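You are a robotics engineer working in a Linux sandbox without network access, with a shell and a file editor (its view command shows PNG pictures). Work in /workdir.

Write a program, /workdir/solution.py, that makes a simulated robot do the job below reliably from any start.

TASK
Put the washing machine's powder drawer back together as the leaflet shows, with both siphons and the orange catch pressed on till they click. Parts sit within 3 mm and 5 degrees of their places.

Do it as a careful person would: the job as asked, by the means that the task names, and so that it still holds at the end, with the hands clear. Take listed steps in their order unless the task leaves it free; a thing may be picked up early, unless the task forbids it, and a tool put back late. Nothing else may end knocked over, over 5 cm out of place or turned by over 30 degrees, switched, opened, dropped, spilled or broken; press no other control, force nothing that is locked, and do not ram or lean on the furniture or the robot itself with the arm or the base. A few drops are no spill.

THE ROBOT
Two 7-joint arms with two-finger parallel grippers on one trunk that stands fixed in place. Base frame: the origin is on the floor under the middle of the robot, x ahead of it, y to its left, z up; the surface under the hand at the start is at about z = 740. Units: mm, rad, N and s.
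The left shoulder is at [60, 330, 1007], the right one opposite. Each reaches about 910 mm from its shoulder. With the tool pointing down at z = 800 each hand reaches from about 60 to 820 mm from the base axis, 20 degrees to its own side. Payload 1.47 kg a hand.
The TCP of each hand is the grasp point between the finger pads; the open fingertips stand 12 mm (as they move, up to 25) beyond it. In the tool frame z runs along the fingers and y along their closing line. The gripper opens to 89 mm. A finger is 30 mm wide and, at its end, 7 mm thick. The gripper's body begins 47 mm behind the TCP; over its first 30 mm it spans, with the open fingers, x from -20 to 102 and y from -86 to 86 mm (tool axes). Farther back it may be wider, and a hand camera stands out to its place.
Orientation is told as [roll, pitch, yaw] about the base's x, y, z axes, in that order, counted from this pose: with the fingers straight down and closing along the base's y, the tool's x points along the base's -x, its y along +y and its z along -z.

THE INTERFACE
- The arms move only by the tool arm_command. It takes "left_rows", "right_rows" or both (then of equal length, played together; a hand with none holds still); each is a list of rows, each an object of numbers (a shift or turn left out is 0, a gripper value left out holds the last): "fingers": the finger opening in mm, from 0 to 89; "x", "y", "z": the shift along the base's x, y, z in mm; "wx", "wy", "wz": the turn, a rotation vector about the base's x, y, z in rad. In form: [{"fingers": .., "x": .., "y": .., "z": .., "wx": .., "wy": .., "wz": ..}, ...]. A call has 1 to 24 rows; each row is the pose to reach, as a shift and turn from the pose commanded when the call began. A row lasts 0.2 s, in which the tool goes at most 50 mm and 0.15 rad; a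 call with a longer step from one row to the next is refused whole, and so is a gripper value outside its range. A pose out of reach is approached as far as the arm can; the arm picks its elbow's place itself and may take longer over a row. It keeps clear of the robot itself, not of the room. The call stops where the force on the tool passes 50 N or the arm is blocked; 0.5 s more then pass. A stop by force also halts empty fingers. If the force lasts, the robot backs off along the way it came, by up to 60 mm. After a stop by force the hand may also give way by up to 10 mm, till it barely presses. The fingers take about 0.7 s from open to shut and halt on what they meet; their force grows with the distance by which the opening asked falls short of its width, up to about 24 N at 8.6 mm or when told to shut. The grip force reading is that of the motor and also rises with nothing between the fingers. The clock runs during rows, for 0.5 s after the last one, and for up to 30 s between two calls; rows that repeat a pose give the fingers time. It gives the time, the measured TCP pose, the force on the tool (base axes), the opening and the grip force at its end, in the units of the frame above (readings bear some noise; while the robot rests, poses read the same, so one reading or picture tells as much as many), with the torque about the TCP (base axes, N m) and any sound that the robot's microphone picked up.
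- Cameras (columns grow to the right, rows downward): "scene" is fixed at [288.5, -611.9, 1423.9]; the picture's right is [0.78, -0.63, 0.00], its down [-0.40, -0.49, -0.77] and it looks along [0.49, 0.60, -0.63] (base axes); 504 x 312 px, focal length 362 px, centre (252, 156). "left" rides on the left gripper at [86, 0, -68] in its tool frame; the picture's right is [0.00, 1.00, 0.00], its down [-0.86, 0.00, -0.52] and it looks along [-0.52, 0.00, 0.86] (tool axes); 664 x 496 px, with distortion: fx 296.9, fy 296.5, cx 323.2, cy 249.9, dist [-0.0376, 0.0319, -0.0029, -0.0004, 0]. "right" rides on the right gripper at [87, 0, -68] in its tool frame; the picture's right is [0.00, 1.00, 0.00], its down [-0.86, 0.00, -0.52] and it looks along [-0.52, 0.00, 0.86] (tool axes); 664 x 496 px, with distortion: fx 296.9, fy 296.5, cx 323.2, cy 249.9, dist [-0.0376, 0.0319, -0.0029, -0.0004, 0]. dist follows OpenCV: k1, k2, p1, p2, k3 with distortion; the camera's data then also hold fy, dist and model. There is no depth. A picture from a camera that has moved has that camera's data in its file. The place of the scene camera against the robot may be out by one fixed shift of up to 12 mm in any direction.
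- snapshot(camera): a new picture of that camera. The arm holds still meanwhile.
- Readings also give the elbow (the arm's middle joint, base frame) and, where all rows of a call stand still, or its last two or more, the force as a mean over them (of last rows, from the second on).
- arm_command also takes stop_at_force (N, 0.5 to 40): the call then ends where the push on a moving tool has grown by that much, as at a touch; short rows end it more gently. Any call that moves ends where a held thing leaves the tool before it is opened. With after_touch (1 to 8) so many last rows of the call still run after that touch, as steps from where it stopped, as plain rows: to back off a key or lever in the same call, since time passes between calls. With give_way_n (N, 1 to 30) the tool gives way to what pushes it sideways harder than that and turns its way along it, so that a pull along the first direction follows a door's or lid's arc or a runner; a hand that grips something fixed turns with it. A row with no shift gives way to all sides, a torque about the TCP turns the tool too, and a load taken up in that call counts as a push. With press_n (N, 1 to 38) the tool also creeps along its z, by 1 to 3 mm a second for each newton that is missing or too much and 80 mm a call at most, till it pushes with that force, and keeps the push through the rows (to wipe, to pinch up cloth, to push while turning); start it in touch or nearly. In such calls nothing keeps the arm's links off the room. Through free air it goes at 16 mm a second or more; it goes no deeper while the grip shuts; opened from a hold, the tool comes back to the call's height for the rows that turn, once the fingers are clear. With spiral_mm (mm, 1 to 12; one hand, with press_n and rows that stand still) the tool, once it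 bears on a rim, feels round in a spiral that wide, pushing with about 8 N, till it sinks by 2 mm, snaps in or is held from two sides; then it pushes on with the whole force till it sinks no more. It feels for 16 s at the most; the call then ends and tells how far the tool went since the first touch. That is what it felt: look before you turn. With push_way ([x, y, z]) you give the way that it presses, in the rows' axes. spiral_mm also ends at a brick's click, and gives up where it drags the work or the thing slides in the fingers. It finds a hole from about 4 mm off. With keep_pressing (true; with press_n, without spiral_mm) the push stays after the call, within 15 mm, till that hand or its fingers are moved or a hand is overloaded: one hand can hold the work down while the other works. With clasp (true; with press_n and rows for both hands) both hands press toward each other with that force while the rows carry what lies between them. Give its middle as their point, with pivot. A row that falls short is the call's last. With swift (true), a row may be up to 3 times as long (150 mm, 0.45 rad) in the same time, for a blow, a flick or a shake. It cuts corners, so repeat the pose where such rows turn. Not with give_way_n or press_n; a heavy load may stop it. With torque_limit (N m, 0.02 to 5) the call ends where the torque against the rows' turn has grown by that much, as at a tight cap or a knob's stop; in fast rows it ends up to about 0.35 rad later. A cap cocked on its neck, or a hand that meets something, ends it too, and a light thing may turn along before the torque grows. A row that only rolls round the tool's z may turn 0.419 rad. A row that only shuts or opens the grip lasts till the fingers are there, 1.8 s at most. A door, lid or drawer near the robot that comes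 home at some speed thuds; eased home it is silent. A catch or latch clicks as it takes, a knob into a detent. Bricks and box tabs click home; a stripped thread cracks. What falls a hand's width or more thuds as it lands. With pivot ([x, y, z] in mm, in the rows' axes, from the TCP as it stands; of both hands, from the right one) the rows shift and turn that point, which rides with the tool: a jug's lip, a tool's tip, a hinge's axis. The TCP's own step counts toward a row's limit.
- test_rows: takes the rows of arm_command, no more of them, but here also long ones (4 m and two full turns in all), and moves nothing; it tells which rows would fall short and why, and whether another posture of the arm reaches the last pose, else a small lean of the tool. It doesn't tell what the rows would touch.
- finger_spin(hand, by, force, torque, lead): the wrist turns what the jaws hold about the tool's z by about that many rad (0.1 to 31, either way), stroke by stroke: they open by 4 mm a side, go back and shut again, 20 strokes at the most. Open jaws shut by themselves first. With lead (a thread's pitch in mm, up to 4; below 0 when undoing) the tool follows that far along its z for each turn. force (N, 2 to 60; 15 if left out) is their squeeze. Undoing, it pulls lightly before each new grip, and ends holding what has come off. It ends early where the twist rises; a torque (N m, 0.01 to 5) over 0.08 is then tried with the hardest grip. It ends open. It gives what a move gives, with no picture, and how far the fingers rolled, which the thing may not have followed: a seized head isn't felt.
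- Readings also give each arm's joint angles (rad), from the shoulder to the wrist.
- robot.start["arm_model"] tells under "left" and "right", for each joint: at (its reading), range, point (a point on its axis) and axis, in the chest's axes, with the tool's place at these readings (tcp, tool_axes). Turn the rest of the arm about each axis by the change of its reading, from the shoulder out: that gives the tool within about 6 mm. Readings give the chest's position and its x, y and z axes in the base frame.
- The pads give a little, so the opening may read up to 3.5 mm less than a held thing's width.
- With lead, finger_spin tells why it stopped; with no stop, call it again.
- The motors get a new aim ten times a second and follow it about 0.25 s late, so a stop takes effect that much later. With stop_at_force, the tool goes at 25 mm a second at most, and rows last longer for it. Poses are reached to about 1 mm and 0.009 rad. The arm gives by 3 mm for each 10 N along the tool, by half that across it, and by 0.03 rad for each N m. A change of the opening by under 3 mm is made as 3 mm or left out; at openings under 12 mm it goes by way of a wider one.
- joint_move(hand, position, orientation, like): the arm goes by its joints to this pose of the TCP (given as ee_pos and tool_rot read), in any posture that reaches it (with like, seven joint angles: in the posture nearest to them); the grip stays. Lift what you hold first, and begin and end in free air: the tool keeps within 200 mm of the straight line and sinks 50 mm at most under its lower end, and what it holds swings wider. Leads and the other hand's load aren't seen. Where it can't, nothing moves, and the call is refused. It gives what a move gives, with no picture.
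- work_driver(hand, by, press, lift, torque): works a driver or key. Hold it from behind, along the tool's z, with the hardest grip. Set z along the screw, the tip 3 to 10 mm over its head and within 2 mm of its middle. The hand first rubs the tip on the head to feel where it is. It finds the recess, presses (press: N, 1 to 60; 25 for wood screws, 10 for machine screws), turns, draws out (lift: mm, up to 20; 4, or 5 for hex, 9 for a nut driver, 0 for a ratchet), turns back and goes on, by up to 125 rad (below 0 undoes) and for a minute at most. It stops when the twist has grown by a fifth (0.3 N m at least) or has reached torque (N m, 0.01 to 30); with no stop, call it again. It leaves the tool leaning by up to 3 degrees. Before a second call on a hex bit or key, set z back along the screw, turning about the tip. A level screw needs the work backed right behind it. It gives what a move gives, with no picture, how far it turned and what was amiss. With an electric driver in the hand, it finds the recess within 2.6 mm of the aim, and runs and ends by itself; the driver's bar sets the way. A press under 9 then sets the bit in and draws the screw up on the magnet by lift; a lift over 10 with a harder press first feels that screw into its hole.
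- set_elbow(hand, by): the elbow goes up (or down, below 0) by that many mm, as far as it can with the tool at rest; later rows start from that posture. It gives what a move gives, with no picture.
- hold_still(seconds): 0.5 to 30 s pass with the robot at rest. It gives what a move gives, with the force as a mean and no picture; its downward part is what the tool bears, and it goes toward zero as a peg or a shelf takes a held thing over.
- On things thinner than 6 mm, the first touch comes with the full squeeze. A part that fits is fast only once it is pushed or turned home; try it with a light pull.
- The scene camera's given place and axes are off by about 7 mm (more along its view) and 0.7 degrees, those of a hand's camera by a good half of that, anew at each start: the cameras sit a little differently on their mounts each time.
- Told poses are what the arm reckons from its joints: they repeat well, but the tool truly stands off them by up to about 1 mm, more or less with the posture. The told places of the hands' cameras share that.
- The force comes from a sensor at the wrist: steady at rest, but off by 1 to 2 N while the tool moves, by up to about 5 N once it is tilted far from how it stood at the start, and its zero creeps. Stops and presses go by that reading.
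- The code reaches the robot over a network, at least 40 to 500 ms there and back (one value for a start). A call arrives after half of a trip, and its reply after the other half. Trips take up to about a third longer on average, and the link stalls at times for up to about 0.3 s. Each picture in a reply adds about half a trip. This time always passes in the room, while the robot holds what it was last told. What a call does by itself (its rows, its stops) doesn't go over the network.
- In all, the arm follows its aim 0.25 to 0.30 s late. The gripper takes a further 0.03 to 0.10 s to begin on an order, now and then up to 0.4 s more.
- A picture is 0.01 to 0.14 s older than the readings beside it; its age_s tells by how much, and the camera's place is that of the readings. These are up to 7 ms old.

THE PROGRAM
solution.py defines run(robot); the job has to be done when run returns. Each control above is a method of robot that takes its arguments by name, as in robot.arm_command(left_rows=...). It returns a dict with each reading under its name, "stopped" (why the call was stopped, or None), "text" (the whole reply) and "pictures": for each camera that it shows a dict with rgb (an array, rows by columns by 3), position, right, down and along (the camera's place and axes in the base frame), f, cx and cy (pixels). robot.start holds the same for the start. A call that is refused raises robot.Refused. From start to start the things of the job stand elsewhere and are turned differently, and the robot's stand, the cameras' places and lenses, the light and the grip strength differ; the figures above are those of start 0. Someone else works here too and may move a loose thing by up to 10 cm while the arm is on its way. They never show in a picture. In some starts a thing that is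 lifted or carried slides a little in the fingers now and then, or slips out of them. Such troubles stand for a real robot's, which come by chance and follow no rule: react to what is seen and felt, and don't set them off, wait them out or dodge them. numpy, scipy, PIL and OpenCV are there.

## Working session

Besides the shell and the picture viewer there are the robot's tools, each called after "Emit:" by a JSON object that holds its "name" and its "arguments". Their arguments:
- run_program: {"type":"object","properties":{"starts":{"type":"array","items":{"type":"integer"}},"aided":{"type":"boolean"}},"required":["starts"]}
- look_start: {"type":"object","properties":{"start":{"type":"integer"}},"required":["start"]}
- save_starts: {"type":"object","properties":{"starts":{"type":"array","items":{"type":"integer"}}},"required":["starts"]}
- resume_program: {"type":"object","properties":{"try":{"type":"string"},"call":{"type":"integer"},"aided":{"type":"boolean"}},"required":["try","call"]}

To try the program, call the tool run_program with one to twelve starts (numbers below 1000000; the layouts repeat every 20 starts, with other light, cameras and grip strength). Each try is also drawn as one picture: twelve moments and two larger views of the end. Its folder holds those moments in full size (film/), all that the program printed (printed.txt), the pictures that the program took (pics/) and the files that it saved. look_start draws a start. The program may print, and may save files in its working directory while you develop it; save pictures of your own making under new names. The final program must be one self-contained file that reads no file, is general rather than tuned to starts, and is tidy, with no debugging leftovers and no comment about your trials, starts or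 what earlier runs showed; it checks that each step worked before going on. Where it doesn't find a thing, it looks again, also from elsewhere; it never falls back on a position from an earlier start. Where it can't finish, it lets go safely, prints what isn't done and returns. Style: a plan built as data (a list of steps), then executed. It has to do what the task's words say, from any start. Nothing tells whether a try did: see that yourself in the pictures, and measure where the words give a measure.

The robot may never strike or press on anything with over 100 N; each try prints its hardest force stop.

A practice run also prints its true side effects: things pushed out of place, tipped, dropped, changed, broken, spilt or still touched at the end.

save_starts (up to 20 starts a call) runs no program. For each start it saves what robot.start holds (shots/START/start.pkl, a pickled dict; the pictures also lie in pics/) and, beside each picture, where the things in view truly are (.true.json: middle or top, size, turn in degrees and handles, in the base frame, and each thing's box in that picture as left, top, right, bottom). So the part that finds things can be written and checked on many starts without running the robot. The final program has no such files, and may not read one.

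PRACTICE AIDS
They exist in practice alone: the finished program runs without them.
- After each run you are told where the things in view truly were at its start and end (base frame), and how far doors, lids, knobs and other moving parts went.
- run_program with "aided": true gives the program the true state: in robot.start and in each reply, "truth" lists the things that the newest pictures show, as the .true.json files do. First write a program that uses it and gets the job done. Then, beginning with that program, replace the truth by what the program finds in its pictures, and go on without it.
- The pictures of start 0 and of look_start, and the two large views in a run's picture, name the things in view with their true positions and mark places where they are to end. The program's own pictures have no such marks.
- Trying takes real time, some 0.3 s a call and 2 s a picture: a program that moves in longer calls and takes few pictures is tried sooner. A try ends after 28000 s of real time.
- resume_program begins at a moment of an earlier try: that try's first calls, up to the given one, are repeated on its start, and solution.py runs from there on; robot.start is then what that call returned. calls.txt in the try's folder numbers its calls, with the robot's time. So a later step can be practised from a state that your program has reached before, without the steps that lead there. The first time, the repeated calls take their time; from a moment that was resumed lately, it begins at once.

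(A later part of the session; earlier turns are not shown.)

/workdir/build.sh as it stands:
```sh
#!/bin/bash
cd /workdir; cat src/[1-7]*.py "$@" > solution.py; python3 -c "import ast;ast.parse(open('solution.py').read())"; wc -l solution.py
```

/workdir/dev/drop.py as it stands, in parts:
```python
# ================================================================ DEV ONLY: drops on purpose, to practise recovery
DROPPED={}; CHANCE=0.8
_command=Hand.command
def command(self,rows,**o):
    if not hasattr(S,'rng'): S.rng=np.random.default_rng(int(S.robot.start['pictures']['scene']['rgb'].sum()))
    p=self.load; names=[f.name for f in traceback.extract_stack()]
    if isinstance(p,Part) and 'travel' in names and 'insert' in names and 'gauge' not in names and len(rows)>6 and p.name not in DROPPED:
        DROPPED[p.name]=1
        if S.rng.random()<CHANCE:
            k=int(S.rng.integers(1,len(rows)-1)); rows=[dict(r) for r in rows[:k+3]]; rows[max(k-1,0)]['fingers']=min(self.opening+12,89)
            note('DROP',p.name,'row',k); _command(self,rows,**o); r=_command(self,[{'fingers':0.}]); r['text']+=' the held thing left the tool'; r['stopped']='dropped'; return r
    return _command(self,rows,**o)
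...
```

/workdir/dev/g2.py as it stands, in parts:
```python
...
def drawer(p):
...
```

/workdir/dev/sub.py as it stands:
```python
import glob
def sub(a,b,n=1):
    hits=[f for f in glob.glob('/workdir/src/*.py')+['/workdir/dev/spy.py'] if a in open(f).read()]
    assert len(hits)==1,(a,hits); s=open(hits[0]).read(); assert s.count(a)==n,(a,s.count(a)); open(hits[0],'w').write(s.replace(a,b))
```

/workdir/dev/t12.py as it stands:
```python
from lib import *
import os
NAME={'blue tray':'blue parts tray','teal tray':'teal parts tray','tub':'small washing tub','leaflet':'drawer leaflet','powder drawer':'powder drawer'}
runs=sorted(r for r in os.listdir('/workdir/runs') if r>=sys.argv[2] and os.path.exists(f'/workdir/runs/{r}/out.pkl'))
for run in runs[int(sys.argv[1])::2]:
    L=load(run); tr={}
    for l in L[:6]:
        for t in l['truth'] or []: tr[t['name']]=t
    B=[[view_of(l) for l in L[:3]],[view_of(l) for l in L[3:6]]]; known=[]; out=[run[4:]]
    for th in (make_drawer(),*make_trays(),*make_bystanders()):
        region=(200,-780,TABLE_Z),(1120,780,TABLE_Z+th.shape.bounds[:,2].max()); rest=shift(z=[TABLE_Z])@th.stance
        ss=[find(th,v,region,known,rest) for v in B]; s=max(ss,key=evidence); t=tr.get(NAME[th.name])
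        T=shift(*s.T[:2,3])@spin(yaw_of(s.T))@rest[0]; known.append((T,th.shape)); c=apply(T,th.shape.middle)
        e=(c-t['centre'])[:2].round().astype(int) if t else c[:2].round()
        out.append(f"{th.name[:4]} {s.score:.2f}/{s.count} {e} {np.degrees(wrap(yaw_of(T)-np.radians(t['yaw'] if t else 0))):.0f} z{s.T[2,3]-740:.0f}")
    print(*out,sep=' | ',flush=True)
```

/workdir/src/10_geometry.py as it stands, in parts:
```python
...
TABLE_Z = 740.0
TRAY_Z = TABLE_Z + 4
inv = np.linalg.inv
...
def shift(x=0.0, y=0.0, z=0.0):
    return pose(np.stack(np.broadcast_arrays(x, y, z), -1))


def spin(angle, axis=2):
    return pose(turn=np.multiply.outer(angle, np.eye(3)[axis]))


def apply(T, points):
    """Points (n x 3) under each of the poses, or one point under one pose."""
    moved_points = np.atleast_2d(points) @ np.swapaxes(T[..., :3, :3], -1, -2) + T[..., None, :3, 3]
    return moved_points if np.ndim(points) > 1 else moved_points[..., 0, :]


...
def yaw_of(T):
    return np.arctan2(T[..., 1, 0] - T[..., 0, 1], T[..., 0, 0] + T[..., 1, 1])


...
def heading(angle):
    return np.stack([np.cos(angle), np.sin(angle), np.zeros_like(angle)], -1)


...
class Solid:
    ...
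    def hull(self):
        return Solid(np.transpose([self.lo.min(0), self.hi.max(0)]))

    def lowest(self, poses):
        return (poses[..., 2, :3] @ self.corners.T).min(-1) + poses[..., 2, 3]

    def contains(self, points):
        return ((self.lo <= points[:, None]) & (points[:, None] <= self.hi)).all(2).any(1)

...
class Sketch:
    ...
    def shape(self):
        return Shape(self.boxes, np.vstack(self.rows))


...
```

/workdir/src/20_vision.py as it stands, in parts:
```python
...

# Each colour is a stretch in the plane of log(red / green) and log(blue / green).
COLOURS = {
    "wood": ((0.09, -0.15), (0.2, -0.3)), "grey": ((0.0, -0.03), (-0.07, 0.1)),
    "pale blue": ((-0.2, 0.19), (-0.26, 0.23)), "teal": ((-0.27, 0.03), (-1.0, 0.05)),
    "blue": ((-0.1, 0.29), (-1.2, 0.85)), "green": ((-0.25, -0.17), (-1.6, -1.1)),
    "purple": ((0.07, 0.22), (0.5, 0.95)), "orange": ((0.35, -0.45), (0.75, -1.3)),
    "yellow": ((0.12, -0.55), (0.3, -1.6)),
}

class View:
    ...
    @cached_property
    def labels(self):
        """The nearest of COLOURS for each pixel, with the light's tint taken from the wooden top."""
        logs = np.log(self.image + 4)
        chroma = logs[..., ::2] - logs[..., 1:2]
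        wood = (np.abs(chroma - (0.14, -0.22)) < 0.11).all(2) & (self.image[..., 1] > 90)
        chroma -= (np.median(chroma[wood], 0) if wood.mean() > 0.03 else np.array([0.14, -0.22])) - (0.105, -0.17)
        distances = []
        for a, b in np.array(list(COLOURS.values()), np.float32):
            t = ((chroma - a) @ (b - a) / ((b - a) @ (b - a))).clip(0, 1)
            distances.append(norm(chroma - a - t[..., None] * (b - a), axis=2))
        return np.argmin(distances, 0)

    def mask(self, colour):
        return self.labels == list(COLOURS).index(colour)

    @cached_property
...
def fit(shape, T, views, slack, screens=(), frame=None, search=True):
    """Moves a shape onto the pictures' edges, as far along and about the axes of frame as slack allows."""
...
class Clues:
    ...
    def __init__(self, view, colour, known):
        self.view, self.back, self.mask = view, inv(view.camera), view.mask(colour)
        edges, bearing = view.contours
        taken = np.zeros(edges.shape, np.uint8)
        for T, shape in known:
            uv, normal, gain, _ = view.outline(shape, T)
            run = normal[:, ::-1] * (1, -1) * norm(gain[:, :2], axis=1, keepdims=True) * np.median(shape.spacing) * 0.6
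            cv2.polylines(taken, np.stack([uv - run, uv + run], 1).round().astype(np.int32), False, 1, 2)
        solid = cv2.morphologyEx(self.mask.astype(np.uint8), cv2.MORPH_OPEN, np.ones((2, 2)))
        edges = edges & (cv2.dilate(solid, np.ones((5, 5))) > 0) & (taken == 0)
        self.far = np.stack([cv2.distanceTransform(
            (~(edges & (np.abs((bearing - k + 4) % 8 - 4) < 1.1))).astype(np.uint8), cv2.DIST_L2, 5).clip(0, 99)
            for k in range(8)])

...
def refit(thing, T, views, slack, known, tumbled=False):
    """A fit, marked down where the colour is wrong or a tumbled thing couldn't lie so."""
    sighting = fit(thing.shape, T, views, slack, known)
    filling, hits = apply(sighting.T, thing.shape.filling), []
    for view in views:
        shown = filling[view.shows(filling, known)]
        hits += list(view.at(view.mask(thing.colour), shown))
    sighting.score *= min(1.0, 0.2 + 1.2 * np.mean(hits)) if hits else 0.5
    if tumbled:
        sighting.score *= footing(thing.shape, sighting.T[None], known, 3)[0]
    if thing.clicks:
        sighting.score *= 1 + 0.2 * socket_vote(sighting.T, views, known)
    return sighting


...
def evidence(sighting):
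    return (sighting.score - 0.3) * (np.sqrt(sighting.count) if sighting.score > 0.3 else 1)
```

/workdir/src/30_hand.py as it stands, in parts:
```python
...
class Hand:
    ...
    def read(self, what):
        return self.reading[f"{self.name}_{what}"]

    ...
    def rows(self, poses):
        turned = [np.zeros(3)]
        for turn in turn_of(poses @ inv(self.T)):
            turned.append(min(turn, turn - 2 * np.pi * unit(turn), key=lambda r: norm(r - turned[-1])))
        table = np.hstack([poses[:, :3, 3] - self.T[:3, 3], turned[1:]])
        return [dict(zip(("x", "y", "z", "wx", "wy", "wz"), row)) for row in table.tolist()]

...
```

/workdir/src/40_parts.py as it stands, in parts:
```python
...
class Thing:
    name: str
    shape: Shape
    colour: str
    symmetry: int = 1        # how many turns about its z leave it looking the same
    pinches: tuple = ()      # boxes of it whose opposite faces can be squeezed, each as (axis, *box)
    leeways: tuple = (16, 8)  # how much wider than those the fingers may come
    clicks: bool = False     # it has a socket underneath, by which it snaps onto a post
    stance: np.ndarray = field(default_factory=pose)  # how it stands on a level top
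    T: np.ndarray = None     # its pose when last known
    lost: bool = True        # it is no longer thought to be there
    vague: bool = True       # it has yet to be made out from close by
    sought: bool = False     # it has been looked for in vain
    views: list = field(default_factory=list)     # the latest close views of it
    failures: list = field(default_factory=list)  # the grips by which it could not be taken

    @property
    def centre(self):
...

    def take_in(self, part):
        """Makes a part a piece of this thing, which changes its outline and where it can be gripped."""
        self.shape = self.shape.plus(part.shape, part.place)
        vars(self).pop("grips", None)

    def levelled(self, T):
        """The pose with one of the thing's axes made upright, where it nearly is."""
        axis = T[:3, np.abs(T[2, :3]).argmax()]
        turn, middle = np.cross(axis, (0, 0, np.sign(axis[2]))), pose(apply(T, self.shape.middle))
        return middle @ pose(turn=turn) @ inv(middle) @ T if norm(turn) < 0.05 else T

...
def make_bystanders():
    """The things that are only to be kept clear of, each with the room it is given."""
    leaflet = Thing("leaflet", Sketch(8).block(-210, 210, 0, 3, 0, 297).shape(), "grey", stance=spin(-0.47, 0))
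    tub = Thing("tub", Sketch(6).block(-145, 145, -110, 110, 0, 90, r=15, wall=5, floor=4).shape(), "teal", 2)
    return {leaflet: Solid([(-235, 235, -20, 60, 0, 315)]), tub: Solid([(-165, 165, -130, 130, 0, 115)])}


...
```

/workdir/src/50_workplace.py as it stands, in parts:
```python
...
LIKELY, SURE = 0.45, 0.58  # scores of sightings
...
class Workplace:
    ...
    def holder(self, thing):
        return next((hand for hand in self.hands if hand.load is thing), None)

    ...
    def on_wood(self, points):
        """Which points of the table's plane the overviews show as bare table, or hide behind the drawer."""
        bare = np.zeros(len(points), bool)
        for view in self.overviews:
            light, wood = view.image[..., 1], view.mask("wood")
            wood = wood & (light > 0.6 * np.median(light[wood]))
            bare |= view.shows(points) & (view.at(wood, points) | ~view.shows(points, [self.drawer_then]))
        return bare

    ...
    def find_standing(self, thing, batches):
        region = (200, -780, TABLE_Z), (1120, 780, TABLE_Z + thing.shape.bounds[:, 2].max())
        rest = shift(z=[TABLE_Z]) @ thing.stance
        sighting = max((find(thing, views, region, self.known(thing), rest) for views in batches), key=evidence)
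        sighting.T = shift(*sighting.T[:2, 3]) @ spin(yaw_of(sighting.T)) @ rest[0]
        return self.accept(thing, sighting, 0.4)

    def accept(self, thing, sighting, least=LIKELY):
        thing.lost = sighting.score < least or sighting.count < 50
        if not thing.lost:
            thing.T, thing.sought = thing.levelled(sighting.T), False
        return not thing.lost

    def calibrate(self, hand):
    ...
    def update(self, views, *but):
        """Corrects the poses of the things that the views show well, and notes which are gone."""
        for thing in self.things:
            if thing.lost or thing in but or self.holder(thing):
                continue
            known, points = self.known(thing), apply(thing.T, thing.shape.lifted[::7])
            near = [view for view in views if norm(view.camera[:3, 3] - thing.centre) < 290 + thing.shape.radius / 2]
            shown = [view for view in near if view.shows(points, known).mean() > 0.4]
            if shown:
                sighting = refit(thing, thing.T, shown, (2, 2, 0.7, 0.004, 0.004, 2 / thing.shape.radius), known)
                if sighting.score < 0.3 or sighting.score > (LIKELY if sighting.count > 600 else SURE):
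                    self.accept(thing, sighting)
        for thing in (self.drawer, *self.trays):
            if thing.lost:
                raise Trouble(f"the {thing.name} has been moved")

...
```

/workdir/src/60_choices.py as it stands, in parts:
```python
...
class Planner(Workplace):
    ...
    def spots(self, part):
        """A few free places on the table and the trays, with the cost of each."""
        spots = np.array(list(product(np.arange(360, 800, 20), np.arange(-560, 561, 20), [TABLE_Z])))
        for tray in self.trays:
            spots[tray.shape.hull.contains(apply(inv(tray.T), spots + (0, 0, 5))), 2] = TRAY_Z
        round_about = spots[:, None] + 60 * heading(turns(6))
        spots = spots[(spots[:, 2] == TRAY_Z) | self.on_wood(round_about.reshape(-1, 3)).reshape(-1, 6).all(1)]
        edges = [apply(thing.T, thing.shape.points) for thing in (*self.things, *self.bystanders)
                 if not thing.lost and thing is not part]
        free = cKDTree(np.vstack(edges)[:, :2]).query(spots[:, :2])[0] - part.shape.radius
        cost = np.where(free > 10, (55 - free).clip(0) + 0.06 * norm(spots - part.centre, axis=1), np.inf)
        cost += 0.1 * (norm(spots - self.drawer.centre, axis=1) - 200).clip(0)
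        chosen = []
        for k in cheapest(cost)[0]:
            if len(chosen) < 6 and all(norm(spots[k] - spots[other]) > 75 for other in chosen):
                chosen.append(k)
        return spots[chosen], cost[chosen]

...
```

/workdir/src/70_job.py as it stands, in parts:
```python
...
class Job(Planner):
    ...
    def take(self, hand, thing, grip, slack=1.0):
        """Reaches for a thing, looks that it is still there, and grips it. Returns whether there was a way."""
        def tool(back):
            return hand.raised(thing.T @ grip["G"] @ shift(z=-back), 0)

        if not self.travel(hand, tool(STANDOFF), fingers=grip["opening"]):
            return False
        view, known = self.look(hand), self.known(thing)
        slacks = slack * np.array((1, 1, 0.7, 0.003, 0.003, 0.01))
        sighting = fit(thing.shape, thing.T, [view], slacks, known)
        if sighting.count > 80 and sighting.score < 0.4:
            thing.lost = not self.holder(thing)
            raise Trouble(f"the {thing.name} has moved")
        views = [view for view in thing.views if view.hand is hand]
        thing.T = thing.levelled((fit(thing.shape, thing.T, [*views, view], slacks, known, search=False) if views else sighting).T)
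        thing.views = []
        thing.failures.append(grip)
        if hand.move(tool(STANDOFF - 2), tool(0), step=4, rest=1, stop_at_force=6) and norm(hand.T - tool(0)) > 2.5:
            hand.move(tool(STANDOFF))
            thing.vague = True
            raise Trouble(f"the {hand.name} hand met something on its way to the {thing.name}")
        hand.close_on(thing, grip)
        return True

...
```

```bash
cd /workdir/dev && python - <<'E'
from sub import sub
sub('''    def labels(self):
        """The nearest of COLOURS for each pixel, with the light's tint taken from the wooden top."""''','''    def masks(self):
        """For each of COLOURS, the pixels nearest to it, with the light's tint taken from the wooden top."""''')
sub('''        return np.argmin(distances, 0)

    def mask(self, colour):
        return self.labels == list(COLOURS).index(colour)
''','''        return dict(zip(COLOURS, distances <= np.min(distances[:-1], 0)))
''')
sub('''    "yellow": ((0.12, -0.55), (0.3, -1.6)),
''','''    "yellow": ((0.12, -0.55), (0.3, -1.6)), "paper": ((-0.03, 0.04), (0.06, -0.09)),
''')
sub('''log(blue / green).
''','''log(blue / green).
# The last one lies between two others and takes no pixels from them.
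''')
sub('view.mask(colour)','view.masks[colour]')
sub('view.mask(thing.colour)','view.masks[thing.colour]')
sub('view.mask("wood")','view.masks["wood"]')
sub('.shape(), "grey", stance=','.shape(), "paper", stance=')
sub('(sighting.score - 0.3) * (np.sqrt(sighting.count) if sighting.score > 0.3 else 1)','(sighting.score - 0.24) * (np.sqrt(sighting.count) if sighting.score > 0.24 else 1)')
sub('return self.accept(thing, sighting, 0.4)','return self.accept(thing, sighting, 0.34)')
sub('''                if sighting.score < 0.3 or sighting.score > (LIKELY if sighting.count > 600 else SURE):
''','''                if sighting.count > 60 and not 0.3 < sighting.score < (LIKELY if sighting.count > 600 else SURE):
''')
sub('''            thing.T, thing.sought = thing.levelled(sighting.T), False
        return not thing.lost
''','''            thing.T, thing.sought = self.settled(thing, sighting.T), False
        return not thing.lost

    def settled(self, thing, T):
        """The pose made level, and flush with the table or a tray, where it nearly is so."""
        T = thing.levelled(T)
        if np.abs(T[2, :3]).max() > 0.9999:
            on_tray = any(tray.covers(apply(T, thing.shape.middle)[None])[0] for tray in self.trays if tray is not thing)
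            gap = thing.shape.lowest(T) - (TRAY_Z if on_tray else TABLE_Z) - 0.2
            if abs(gap) < 3.5 and (thing is self.drawer or not self.drawer.covers(apply(T, thing.shape.bounds), 3).any()):
                return shift(z=-gap) @ T
        return T
''')
sub('''    def take_in(self, part):''','''    def covers(self, points, margin=0.0):
        """Which points lie over or under it."""
        if self.lost:
            return np.zeros(len(points), bool)
        return (np.abs(apply(inv(self.T), points) - self.shape.middle) < self.shape.hull.halves + margin)[:, :2].all(1)

    def take_in(self, part):''')
sub('spots[tray.shape.hull.contains(apply(inv(tray.T), spots + (0, 0, 5))), 2] = TRAY_Z','spots[tray.covers(spots), 2] = TRAY_Z')
sub('''        thing.T = thing.levelled((fit(thing.shape, thing.T, [*views, view], slacks, known, search=False) if views else sighting).T)
''','''        if views:
            sighting = fit(thing.shape, thing.T, [*views, view], slacks, known, search=False)
        thing.T = sighting.T if self.holder(thing) else self.settled(thing, sighting.T)
''')
E
(OMP_NUM_THREADS=1 python t12.py 0 016 > /tmp/o0 & OMP_NUM_THREADS=1 python t12.py 1 016 > /tmp/o1; wait); cat /tmp/o0 /tmp/o1 | cut -d'|' -f1,4-
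```

```text
start27 | teal 0.44/1687 [-2 -3] 90 z-3 | leaf 0.67/308 [-25  -5] -0 z-1 | tub 0.53/579 [ 879. -465.] 90 z-1
start21 | teal 0.45/1680 [-1  2] 90 z2 | leaf 0.68/333 [-23  -3] -0 z7 | tub 0.64/524 [ 880. -518.] 90 z-1
start4 | teal 0.47/1728 [1 7] -180 z-2 | leaf 0.76/310 [-19  12] -0 z8 | tub 0.63/604 [ 884. -459.] 90 z0
start42 | teal 0.35/1665 [ 8 -3] -180 z-2 | leaf 0.74/285 [-25   0] 0 z1 | tub 0.58/536 [ 939. -515.] 90 z3
start0 | teal 0.49/1599 [ 2 -2] 180 z-7 | leaf 0.59/346 [947.  -2.] -88 z0 | tub 0.65/560 [ 981. -420.] 90 z0
start28 | teal 0.49/1620 [0 4] 90 z-4 | leaf 0.69/242 [157  11] -180 z-3 | tub 0.56/574 [0 7] -0 z1
start41 | teal 0.51/1734 [1 0] -180 z-4 | leaf 0.70/308 [-161   -5] -180 z3 | tub 0.56/577 [ 881. -509.] 90 z0
start43 | teal 0.52/1661 [-3 -6] 180 z-2 | leaf 0.78/332 [-22   4] -1 z5 | tub 0.62/592 [ 930. -421.] 90 z-2
```

```bash
cd /workdir/dev && python - <<'E'
from sub import sub
sub('''        sighting.T = shift(*sighting.T[:2, 3]) @ spin(yaw_of(sighting.T)) @ rest[0]
''','''        foot, yaw = sighting.T[:3, 3], yaw_of(sighting.T)
        if thing.faces_work and (self.drawer.centre - foot) @ heading(yaw + np.pi / 2) > 0:
            yaw += np.pi
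        sighting.T = shift(*foot[:2]) @ spin(yaw) @ rest[0]
''')
sub('''    T: np.ndarray = None     # its pose''','''    faces_work: bool = False  # its back, along its y, is turned away from the drawer
    T: np.ndarray = None     # its pose''')
sub('''.shape(), "paper", stance=spin(-0.47, 0))''','''.shape(), "paper",
                    stance=spin(-0.47, 0), faces_work=True)''')
E
cd ..; ./build.sh dev/spy.py dev/drop.py; grep -A14 'DROP lane\|DROP release' runs/018_start41/log.txt | grep -v 'drawer by' | cut -c1-170 | head -50
```

```text
1888 solution.py
    DROP lane divider row 16
    !! 87 heard: thud
PRINT Trying to fit the lane divider: the lane divider slipped out of the left hand
install(lane divider) #88
  accept lane divider 0.74/730 [613 274 776] lean 0 yaw -84 | err [0 1 1] 3 -84
  examine(lane divider) #95
    accept lane divider 0.67/685 [613 274 776] lean 0 yaw 96 | err [0 1 1] 3 -84
  take(left, lane divider, grip(w4/20 tip[ 0. -0. 47.] z[ 0.    0.26 -0.97] c27)) #101
  insert(left, lane divider, <insert 58 grip(w4/20 tip[ 0. -0. 47.] z[ 0.    0.26 -0.97] c27) at [531. -41. 743.]>) #106
    regauge True ['0.78/295', '0.79/297'] [ 0.7 -0.  -0. ] [-0.2 -0.  -0.1]
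    lower True [0.  0.6 0.3] [0.4 0.3 0.2]
  examine(lane divider) #123
--
    DROP release catch row 15
    !! 981 heard: thud
PRINT Trying to fit the release catch: the release catch slipped out of the left hand
install(release catch) #982
  accept release catch 0.87/325 [536 246 751] lean 0 yaw 27 | err [0 0 0] 0 -154
  examine(release catch) #989
    accept release catch 0.80/325 [536 247 751] lean 0 yaw -154 | err [0 1 0] 0 -154
  take(left, release catch, grip(w20/28 tip[0. 9. 4.] z[ 0. -0. -1.] c37)) #995
  insert(left, release catch, <insert 62 grip(w20/28 tip[0. 9. 4.] z[ 0. -0. -1.] c37) at [499.  67. 791.]>) #1000
    !! 1001 heard: thud
    !! 1001 stopped in row 11 (left hand): the held thing left the tool; the commanded pose is now the measured one
PRINT Trying to fit the release catch: the release catch slipped out of the left hand
install(release catch) #1001
  accept release catch 0.83/325 [537 246 751] lean 0 yaw 27 | err [0 1 0] 0 -154
  examine(release catch) #1008
```

```bash
cd /workdir; python - <<'E'
s=open('dev/drop.py').read()
s=s.replace("""        DROPPED[p.name]=1
        if S.rng.random()<CHANCE:
            k=int(S.rng.integers(1,len(rows)-1));""","""        far=[k for k,r in enumerate(rows[:-1]) if np.hypot(r['x'],r['y'])>15]
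        if far and S.rng.random()<CHANCE:
            DROPPED[p.name]=1; k=int(S.rng.choice(far));""").replace("CHANCE=0.8","CHANCE=0.6")
open('dev/drop.py','w').write(s)
E
cat > dev/drops.sh <<'E'
#!/bin/bash
cd /workdir/runs; for r in "$@"; do echo == $r; awk '/DROP|slipped/{w=1} w&&/^ *accept/{print; w=0} /FAILED|FINAL|END|hand_over|set_down|nudge|Error|force/{print} /PRINT Try/&&!/slipped/{print}' $r/log.txt | sed 's/^ *//; s/PRINT Trying to //; s/accept/landed/; s/grip(\([^ ]*\) tip[^z]*z/(\1 z/g' | cut -c1-${W:-135} | uniq -c | sed 's/^ *1 //' | head -${N:-40}; done
E
chmod +x dev/drops.sh; ./build.sh dev/spy.py dev/drop.py
```

```text
1888 solution.py
```

Emit:
{"name": "run_program", "arguments": {"starts": [45,46,47], "aided": true}}

```text
start 45: the program ran to its end; ended at 1399 s after 479 calls; force stops 0; side effects: none; picture: runs/019_start45/film.png
truly, at the start (base frame, mm): powder drawer middle [548.0, 52.0, 769.0], turned -35.0 degrees; liquid gate middle [660.0, 440.0, 775.0], turned -90.0 degrees; lane divider middle [660.0, 370.0, 775.0], turned -90.0 degrees; dosing insert middle [541.0, -206.0, 776.0], turned -85.0 degrees; softener lid middle [646.0, -207.0, 756.0], turned -85.0 degrees; drawer front middle [604.0, -311.0, 780.0], turned -85.0 degrees; softener siphon middle [660.0, 300.0, 763.0], turned -90.0 degrees; bleach siphon middle [560.0, 430.0, 763.0], turned -90.0 degrees; release catch middle [562.0, 385.0, 751.0], turned -19.0 degrees; blue parts tray middle [615.0, 370.0, 749.0], turned -90.0 degrees; teal parts tray middle [599.0, -246.0, 746.0], turned -85.0 degrees
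truly, at the end (base frame, mm): powder drawer middle [507.0, 60.0, 769.0], turned -88.0 degrees; liquid gate middle [474.0, 94.0, 775.0], turned -88.0 degrees; lane divider middle [538.0, 71.0, 775.0], turned -88.0 degrees; dosing insert middle [479.0, -29.0, 776.0], turned -88.0 degrees; softener lid middle [541.0, -1.0, 795.0], turned -88.0 degrees; drawer front middle [605.0, -233.0, 754.0], turned 88.0 degrees; softener siphon middle [540.0, 26.0, 767.0], turned -82.0 degrees; bleach siphon middle [422.0, 281.0, 759.0], turned 150.0 degrees; release catch middle [503.0, 176.0, 797.0], turned -88.0 degrees; teal parts tray middle [599.0, -246.0, 746.0], turned -85.0 degrees; blue parts tray middle [615.0, 370.0, 749.0], turned -90.0 degrees
FAILED fit the bleach siphon
FAILED fit the drawer front
The drawer is back together.

start 46: the program ran to its end; ended at 3126 s after 1291 calls; force stops 0; side effects: none; picture: runs/019_start46/film.png
truly, at the start (base frame, mm): powder drawer middle [557.0, -83.0, 769.0], turned -157.0 degrees; liquid gate middle [663.0, 290.0, 775.0], turned -91.0 degrees; lane divider middle [661.0, 220.0, 775.0], turned -91.0 degrees; dosing insert middle [540.0, -345.0, 776.0], turned -90.0 degrees; softener lid middle [645.0, -355.0, 756.0], turned -90.0 degrees; drawer front middle [595.0, -455.0, 780.0], turned -90.0 degrees; softener siphon middle [660.0, 150.0, 763.0], turned -91.0 degrees; bleach siphon middle [563.0, 282.0, 763.0], turned -91.0 degrees; release catch middle [528.0, 209.0, 751.0], turned 15.0 degrees
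truly, at the end (base frame, mm): powder drawer middle [656.0, -83.0, 769.0], turned -91.0 degrees; lane divider middle [688.0, -53.0, 768.0], turned 67.0 degrees; dosing insert middle [541.0, -381.0, 776.0], turned -87.0 degrees; softener lid middle [645.0, -355.0, 756.0], turned -90.0 degrees; drawer front middle [562.0, -277.0, 762.0], turned -90.0 degrees; bleach siphon middle [689.0, -19.0, 767.0], turned -84.0 degrees; teal parts tray middle [595.0, -390.0, 746.0], turned -90.0 degrees; blue parts tray middle [617.0, 220.0, 749.0], turned -91.0 degrees
FAILED fit the lane divider
FAILED fit the liquid gate
FAILED fit the dosing insert
FAILED fit the softener lid
FAILED fit the release catch
FAILED fit the drawer front
The drawer is back together.

start 47: the program ran to its end; ended at 2978 s after 1139 calls; force stops 4, the hardest at 56 N; side effects: none; picture: runs/019_start47/film.png
truly, at the start (base frame, mm): powder drawer middle [557.0, -30.0, 769.0], turned 146.0 degrees; liquid gate middle [639.0, 351.0, 775.0], turned -79.0 degrees; lane divider middle [653.0, 282.0, 775.0], turned -79.0 degrees; dosing insert middle [543.0, -286.0, 776.0], turned -95.0 degrees; softener lid middle [646.0, -304.0, 756.0], turned -95.0 degrees; drawer front middle [588.0, -400.0, 780.0], turned -95.0 degrees; softener siphon middle [666.0, 213.0, 763.0], turned -79.0 degrees; bleach siphon middle [543.0, 322.0, 763.0], turned -79.0 degrees; release catch middle [528.0, 264.0, 751.0], turned -166.0 degrees; teal parts tray middle [594.0, -335.0, 746.0], turned -95.0 degrees; blue parts tray middle [609.0, 273.0, 749.0], turned -79.0 degrees
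truly, at the end (base frame, mm): powder drawer middle [503.0, -19.0, 769.0], turned -90.0 degrees; liquid gate middle [471.0, 14.0, 775.0], turned -90.0 degrees; lane divider middle [535.0, -10.0, 775.0], turned -90.0 degrees; dosing insert middle [546.0, -284.0, 776.0], turned -95.0 degrees; softener lid middle [535.0, -82.0, 795.0], turned -89.0 degrees; drawer front middle [587.0, -424.0, 762.0], turned 85.0 degrees; softener siphon middle [583.0, -39.0, 759.0], turned -164.0 degrees; bleach siphon middle [534.0, 45.0, 767.0], turned 114.0 degrees; release catch middle [442.0, 179.0, 747.0], turned 149.0 degrees; blue parts tray middle [608.0, 274.0, 749.0], turned -79.0 degrees; teal parts tray middle [594.0, -337.0, 746.0], turned -95.0 degrees
FAILED fit the softener siphon
FAILED fit the dosing insert
FAILED fit the release catch
FAILED fit the drawer front
The drawer is back together.
```

```bash
cd /workdir; dev/drops.sh 019_start45 019_start46 019_start47
```

```text
== 019_start45
landed bleach siphon 0.67/347 [570 423 755] lean 89 yaw 173 | err [ 0 -1  0] 90 -18
set_down(left, bleach siphon, <set_down 205 (w21/37 z[-0.43 -0.75 -0.5 ] c69) at [420. 280. 740.]>) #218
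fit the bleach siphon: it found no way there; nothing moved
      3 fit the bleach siphon: neither hand can take the bleach siphon
PRINT FAILED fit the bleach siphon
landed dosing insert 0.65/1004 [ 570 -142  782] lean 12 yaw -88 | err [0 0 1] 12 -87
landed release catch 0.76/330 [587 276 751] lean 0 yaw 132 | err [0 0 0] 0 -48
landed drawer front 0.66/753 [ 604 -236  754] lean 90 yaw -91 | err [ 0 -1  0] 90 124
      4 fit the drawer front: the right hand missed the drawer front
PRINT FAILED fit the drawer front
FINAL ivider:[-1  0  0]t0 d gate:[-1  0  0]t0 siphon:[-1  0  0]t0 siphon:[-160 -109   -8]t180 insert:[-2  1  0]t0 er lid:[-1  0  1]t0  
END t 1398.0 cpu 200.833865043 pics 146
== 019_start46
calibrate the right camera: the drawer is not where it was put
      3 find the parts on the blue tray: the blue tray has been moved
landed lane divider 0.46/605 [443 -60 808] lean 146 yaw 1 | err [-154   15   66] 90 -88
fit the lane divider: the left hand missed the lane divider
fit the lane divider: the right hand missed the lane divider
hand_over(left, lane divider, <hand_over 203 (w43/59 z[-1.  0.  0.] c78) at [660. -58. 836.] next (w4/20 z[ 0. -0. -1.] c23)>) #291
      2 fit the lane divider: the drawer has been moved
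PRINT FAILED fit the lane divider
set_down(right, lane divider, < 0 (w4/20 z[-0.   -0.12 -0.99] c18) at [500. -60. 740.]>) #398
fit the liquid gate: the powder drawer has been moved
landed bleach siphon 0.81/109 [561 280 757] lean 0 yaw -126 | err [-2 -2 -6] 0 -91
fit the liquid gate: the left hand missed the liquid gate
      2 fit the liquid gate: the liquid gate is not to be seen
PRINT FAILED fit the liquid gate
landed softener siphon 0.57/413 [ 687 -117  769] lean 0 yaw -90 | err [0 0 1] 0 -38
landed bleach siphon 0.52/334 [563 252 758] lean 0 yaw 81 | err [-2  0 -5] 0 -98
      5 fit the dosing insert: the powder drawer has been moved
PRINT FAILED fit the dosing insert
      5 fit the softener lid: the powder drawer has been moved
PRINT FAILED fit the softener lid
fit the release catch: the powder drawer has been moved
      3 fit the release catch: the left hand met something on its way to the release catch
fit the release catch: the left hand missed the release catch
PRINT FAILED fit the release catch
landed drawer front 0.66/1553 [ 561 -279  763] lean 80 yaw -90 | err [0 1 0] 82 -90
      4 fit the drawer front: the left hand missed the drawer front
PRINT FAILED fit the drawer front
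FINAL ivider:[-21   0  -7]t101 d gate:[-232   22  -29]t90 siphon:[0 0 0]t0 siphon:[0 0 0]t0 insert:[210 -78   0]t0 er lid:[209 -38 -38]
END t 3126.2 cpu 609.365532103 pics 441
== 019_start47
landed lane divider 0.65/664 [527  -9 791] lean 62 yaw -89 | err [0 0 1] 62 -90
landed liquid gate 0.69/568 [637 347 783] lean 18 yaw -78 | err [ 0 -1  1] 17 -79
landed softener siphon 0.76/386 [649 240 755] lean 88 yaw -80 | err [ 0 -1  0] 90 -151
set_down(left, softener siphon, <set_down 205 (w21/37 z[-0.84 -0.22 -0.5 ] c71) at [660.  80. 740.]>) #225
landed softener siphon 0.92/350 [680  77 751] lean 90 yaw -13 | err [0 0 0] 90 69
set_down(left, softener siphon, <set_down 285 (w37/53 z[ 1. -0.  0.] c28) at [671.  44. 750.]>) #264
landed softener siphon 0.85/395 [629  46 751] lean 88 yaw 58 | err [1 0 0] 90 113
set_down(left, softener siphon, <set_down 281 (w37/53 z[0.97 0.26 0.  ] c24) at [669.  56. 751.]>) #284
set_down(left, softener siphon, <set_down 276 (w37/53 z[0.97 0.26 0.  ] c20) at [669.  56. 751.]>) #301
set_down(left, softener siphon, <set_down 282 (w37/53 z[ 0.5  -0.87  0.  ] c26) at [669.  56. 750.]>) #318
set_down(left, softener siphon, <set_down 215 (w21/29 z[ 0.43 -0.75 -0.5 ] c89) at [660.  40. 740.]>) #336
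fit the softener siphon: the softener siphon does not go into its place
PRINT FAILED fit the softener siphon
landed bleach siphon 0.72/275 [542 321 763] lean 0 yaw -31 | err [-1 -1  0] 0 -79
landed bleach siphon 0.83/349 [599  23 751] lean 89 yaw 75 | err [0 0 0] 90 -177
set_down(right, bleach siphon, <set_down 221 (w21/29 z[-0.43  0.75 -0.5 ] c93) at [660.  20. 740.]>) #406
landed dosing insert 0.38/465 [ 547 -281  783] lean 177 yaw -22 | err [2 1 7] 0 -95
fit the dosing insert: the powder drawer has been moved
      3 fit the dosing insert: the dosing insert is not to be seen
PRINT FAILED fit the dosing insert
landed softener lid 0.66/1123 [ 645 -305  756] lean 0 yaw -95 | err [-1 -1  0] 0 -95
landed release catch 0.88/441 [547 268 754] lean 90 yaw -169 | err [0 0 0] 90 -96
set_down(left, release catch, <set_down 194 (w24/40 z[-0.87  0.   -0.5 ] c62) at [440. 180. 740.]>) #993
!! 1012 stopped in row 12 (left hand): the force on the tool passed its limit at 55 N (the readings are from after the stop) (hand on t
      2 fit the release catch: the right hand stopped: stopped in row 12 (left hand): the force on the tool passed its limit at 55 N (the readi
!! 1024 stopped in row 12 (left hand): the force on the tool passed its limit at 55 N (the readings are from after the stop) (hand on t
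      2 fit the release catch: the right hand stopped: stopped in row 12 (left hand): the force on the tool passed its limit at 55 N (the readi
!! 1034 stopped in row 12 (left hand): the force on the tool passed its limit at 52 N (the readings are from after the stop) (hand on t
      2 fit the release catch: the right hand stopped: stopped in row 12 (left hand): the force on the tool passed its limit at 52 N (the readi
!! 1044 stopped in row 12 (left hand): the force on the tool passed its limit at 56 N (the readings are from after the stop) (hand on t
      2 fit the release catch: the right hand stopped: stopped in row 12 (left hand): the force on the tool passed its limit at 56 N (the readi
PRINT FAILED fit the release catch
landed drawer front 0.52/1524 [ 587 -425  762] lean 90 yaw -94 | err [0 0 0] 91 85
      4 fit the drawer front: the right hand missed the drawer front
PRINT FAILED fit the drawer front
FINAL ivider:[0 0 0]t0 d gate:[1 0 0]t0 siphon:[-16  48  -8]t0 siphon:[ 0 -1  0]t0 insert:[175  75   0]t0 er lid:[0 0 1]t0  catch:[-82 
END t 2978.0 cpu 713.044415513 pics 387
```

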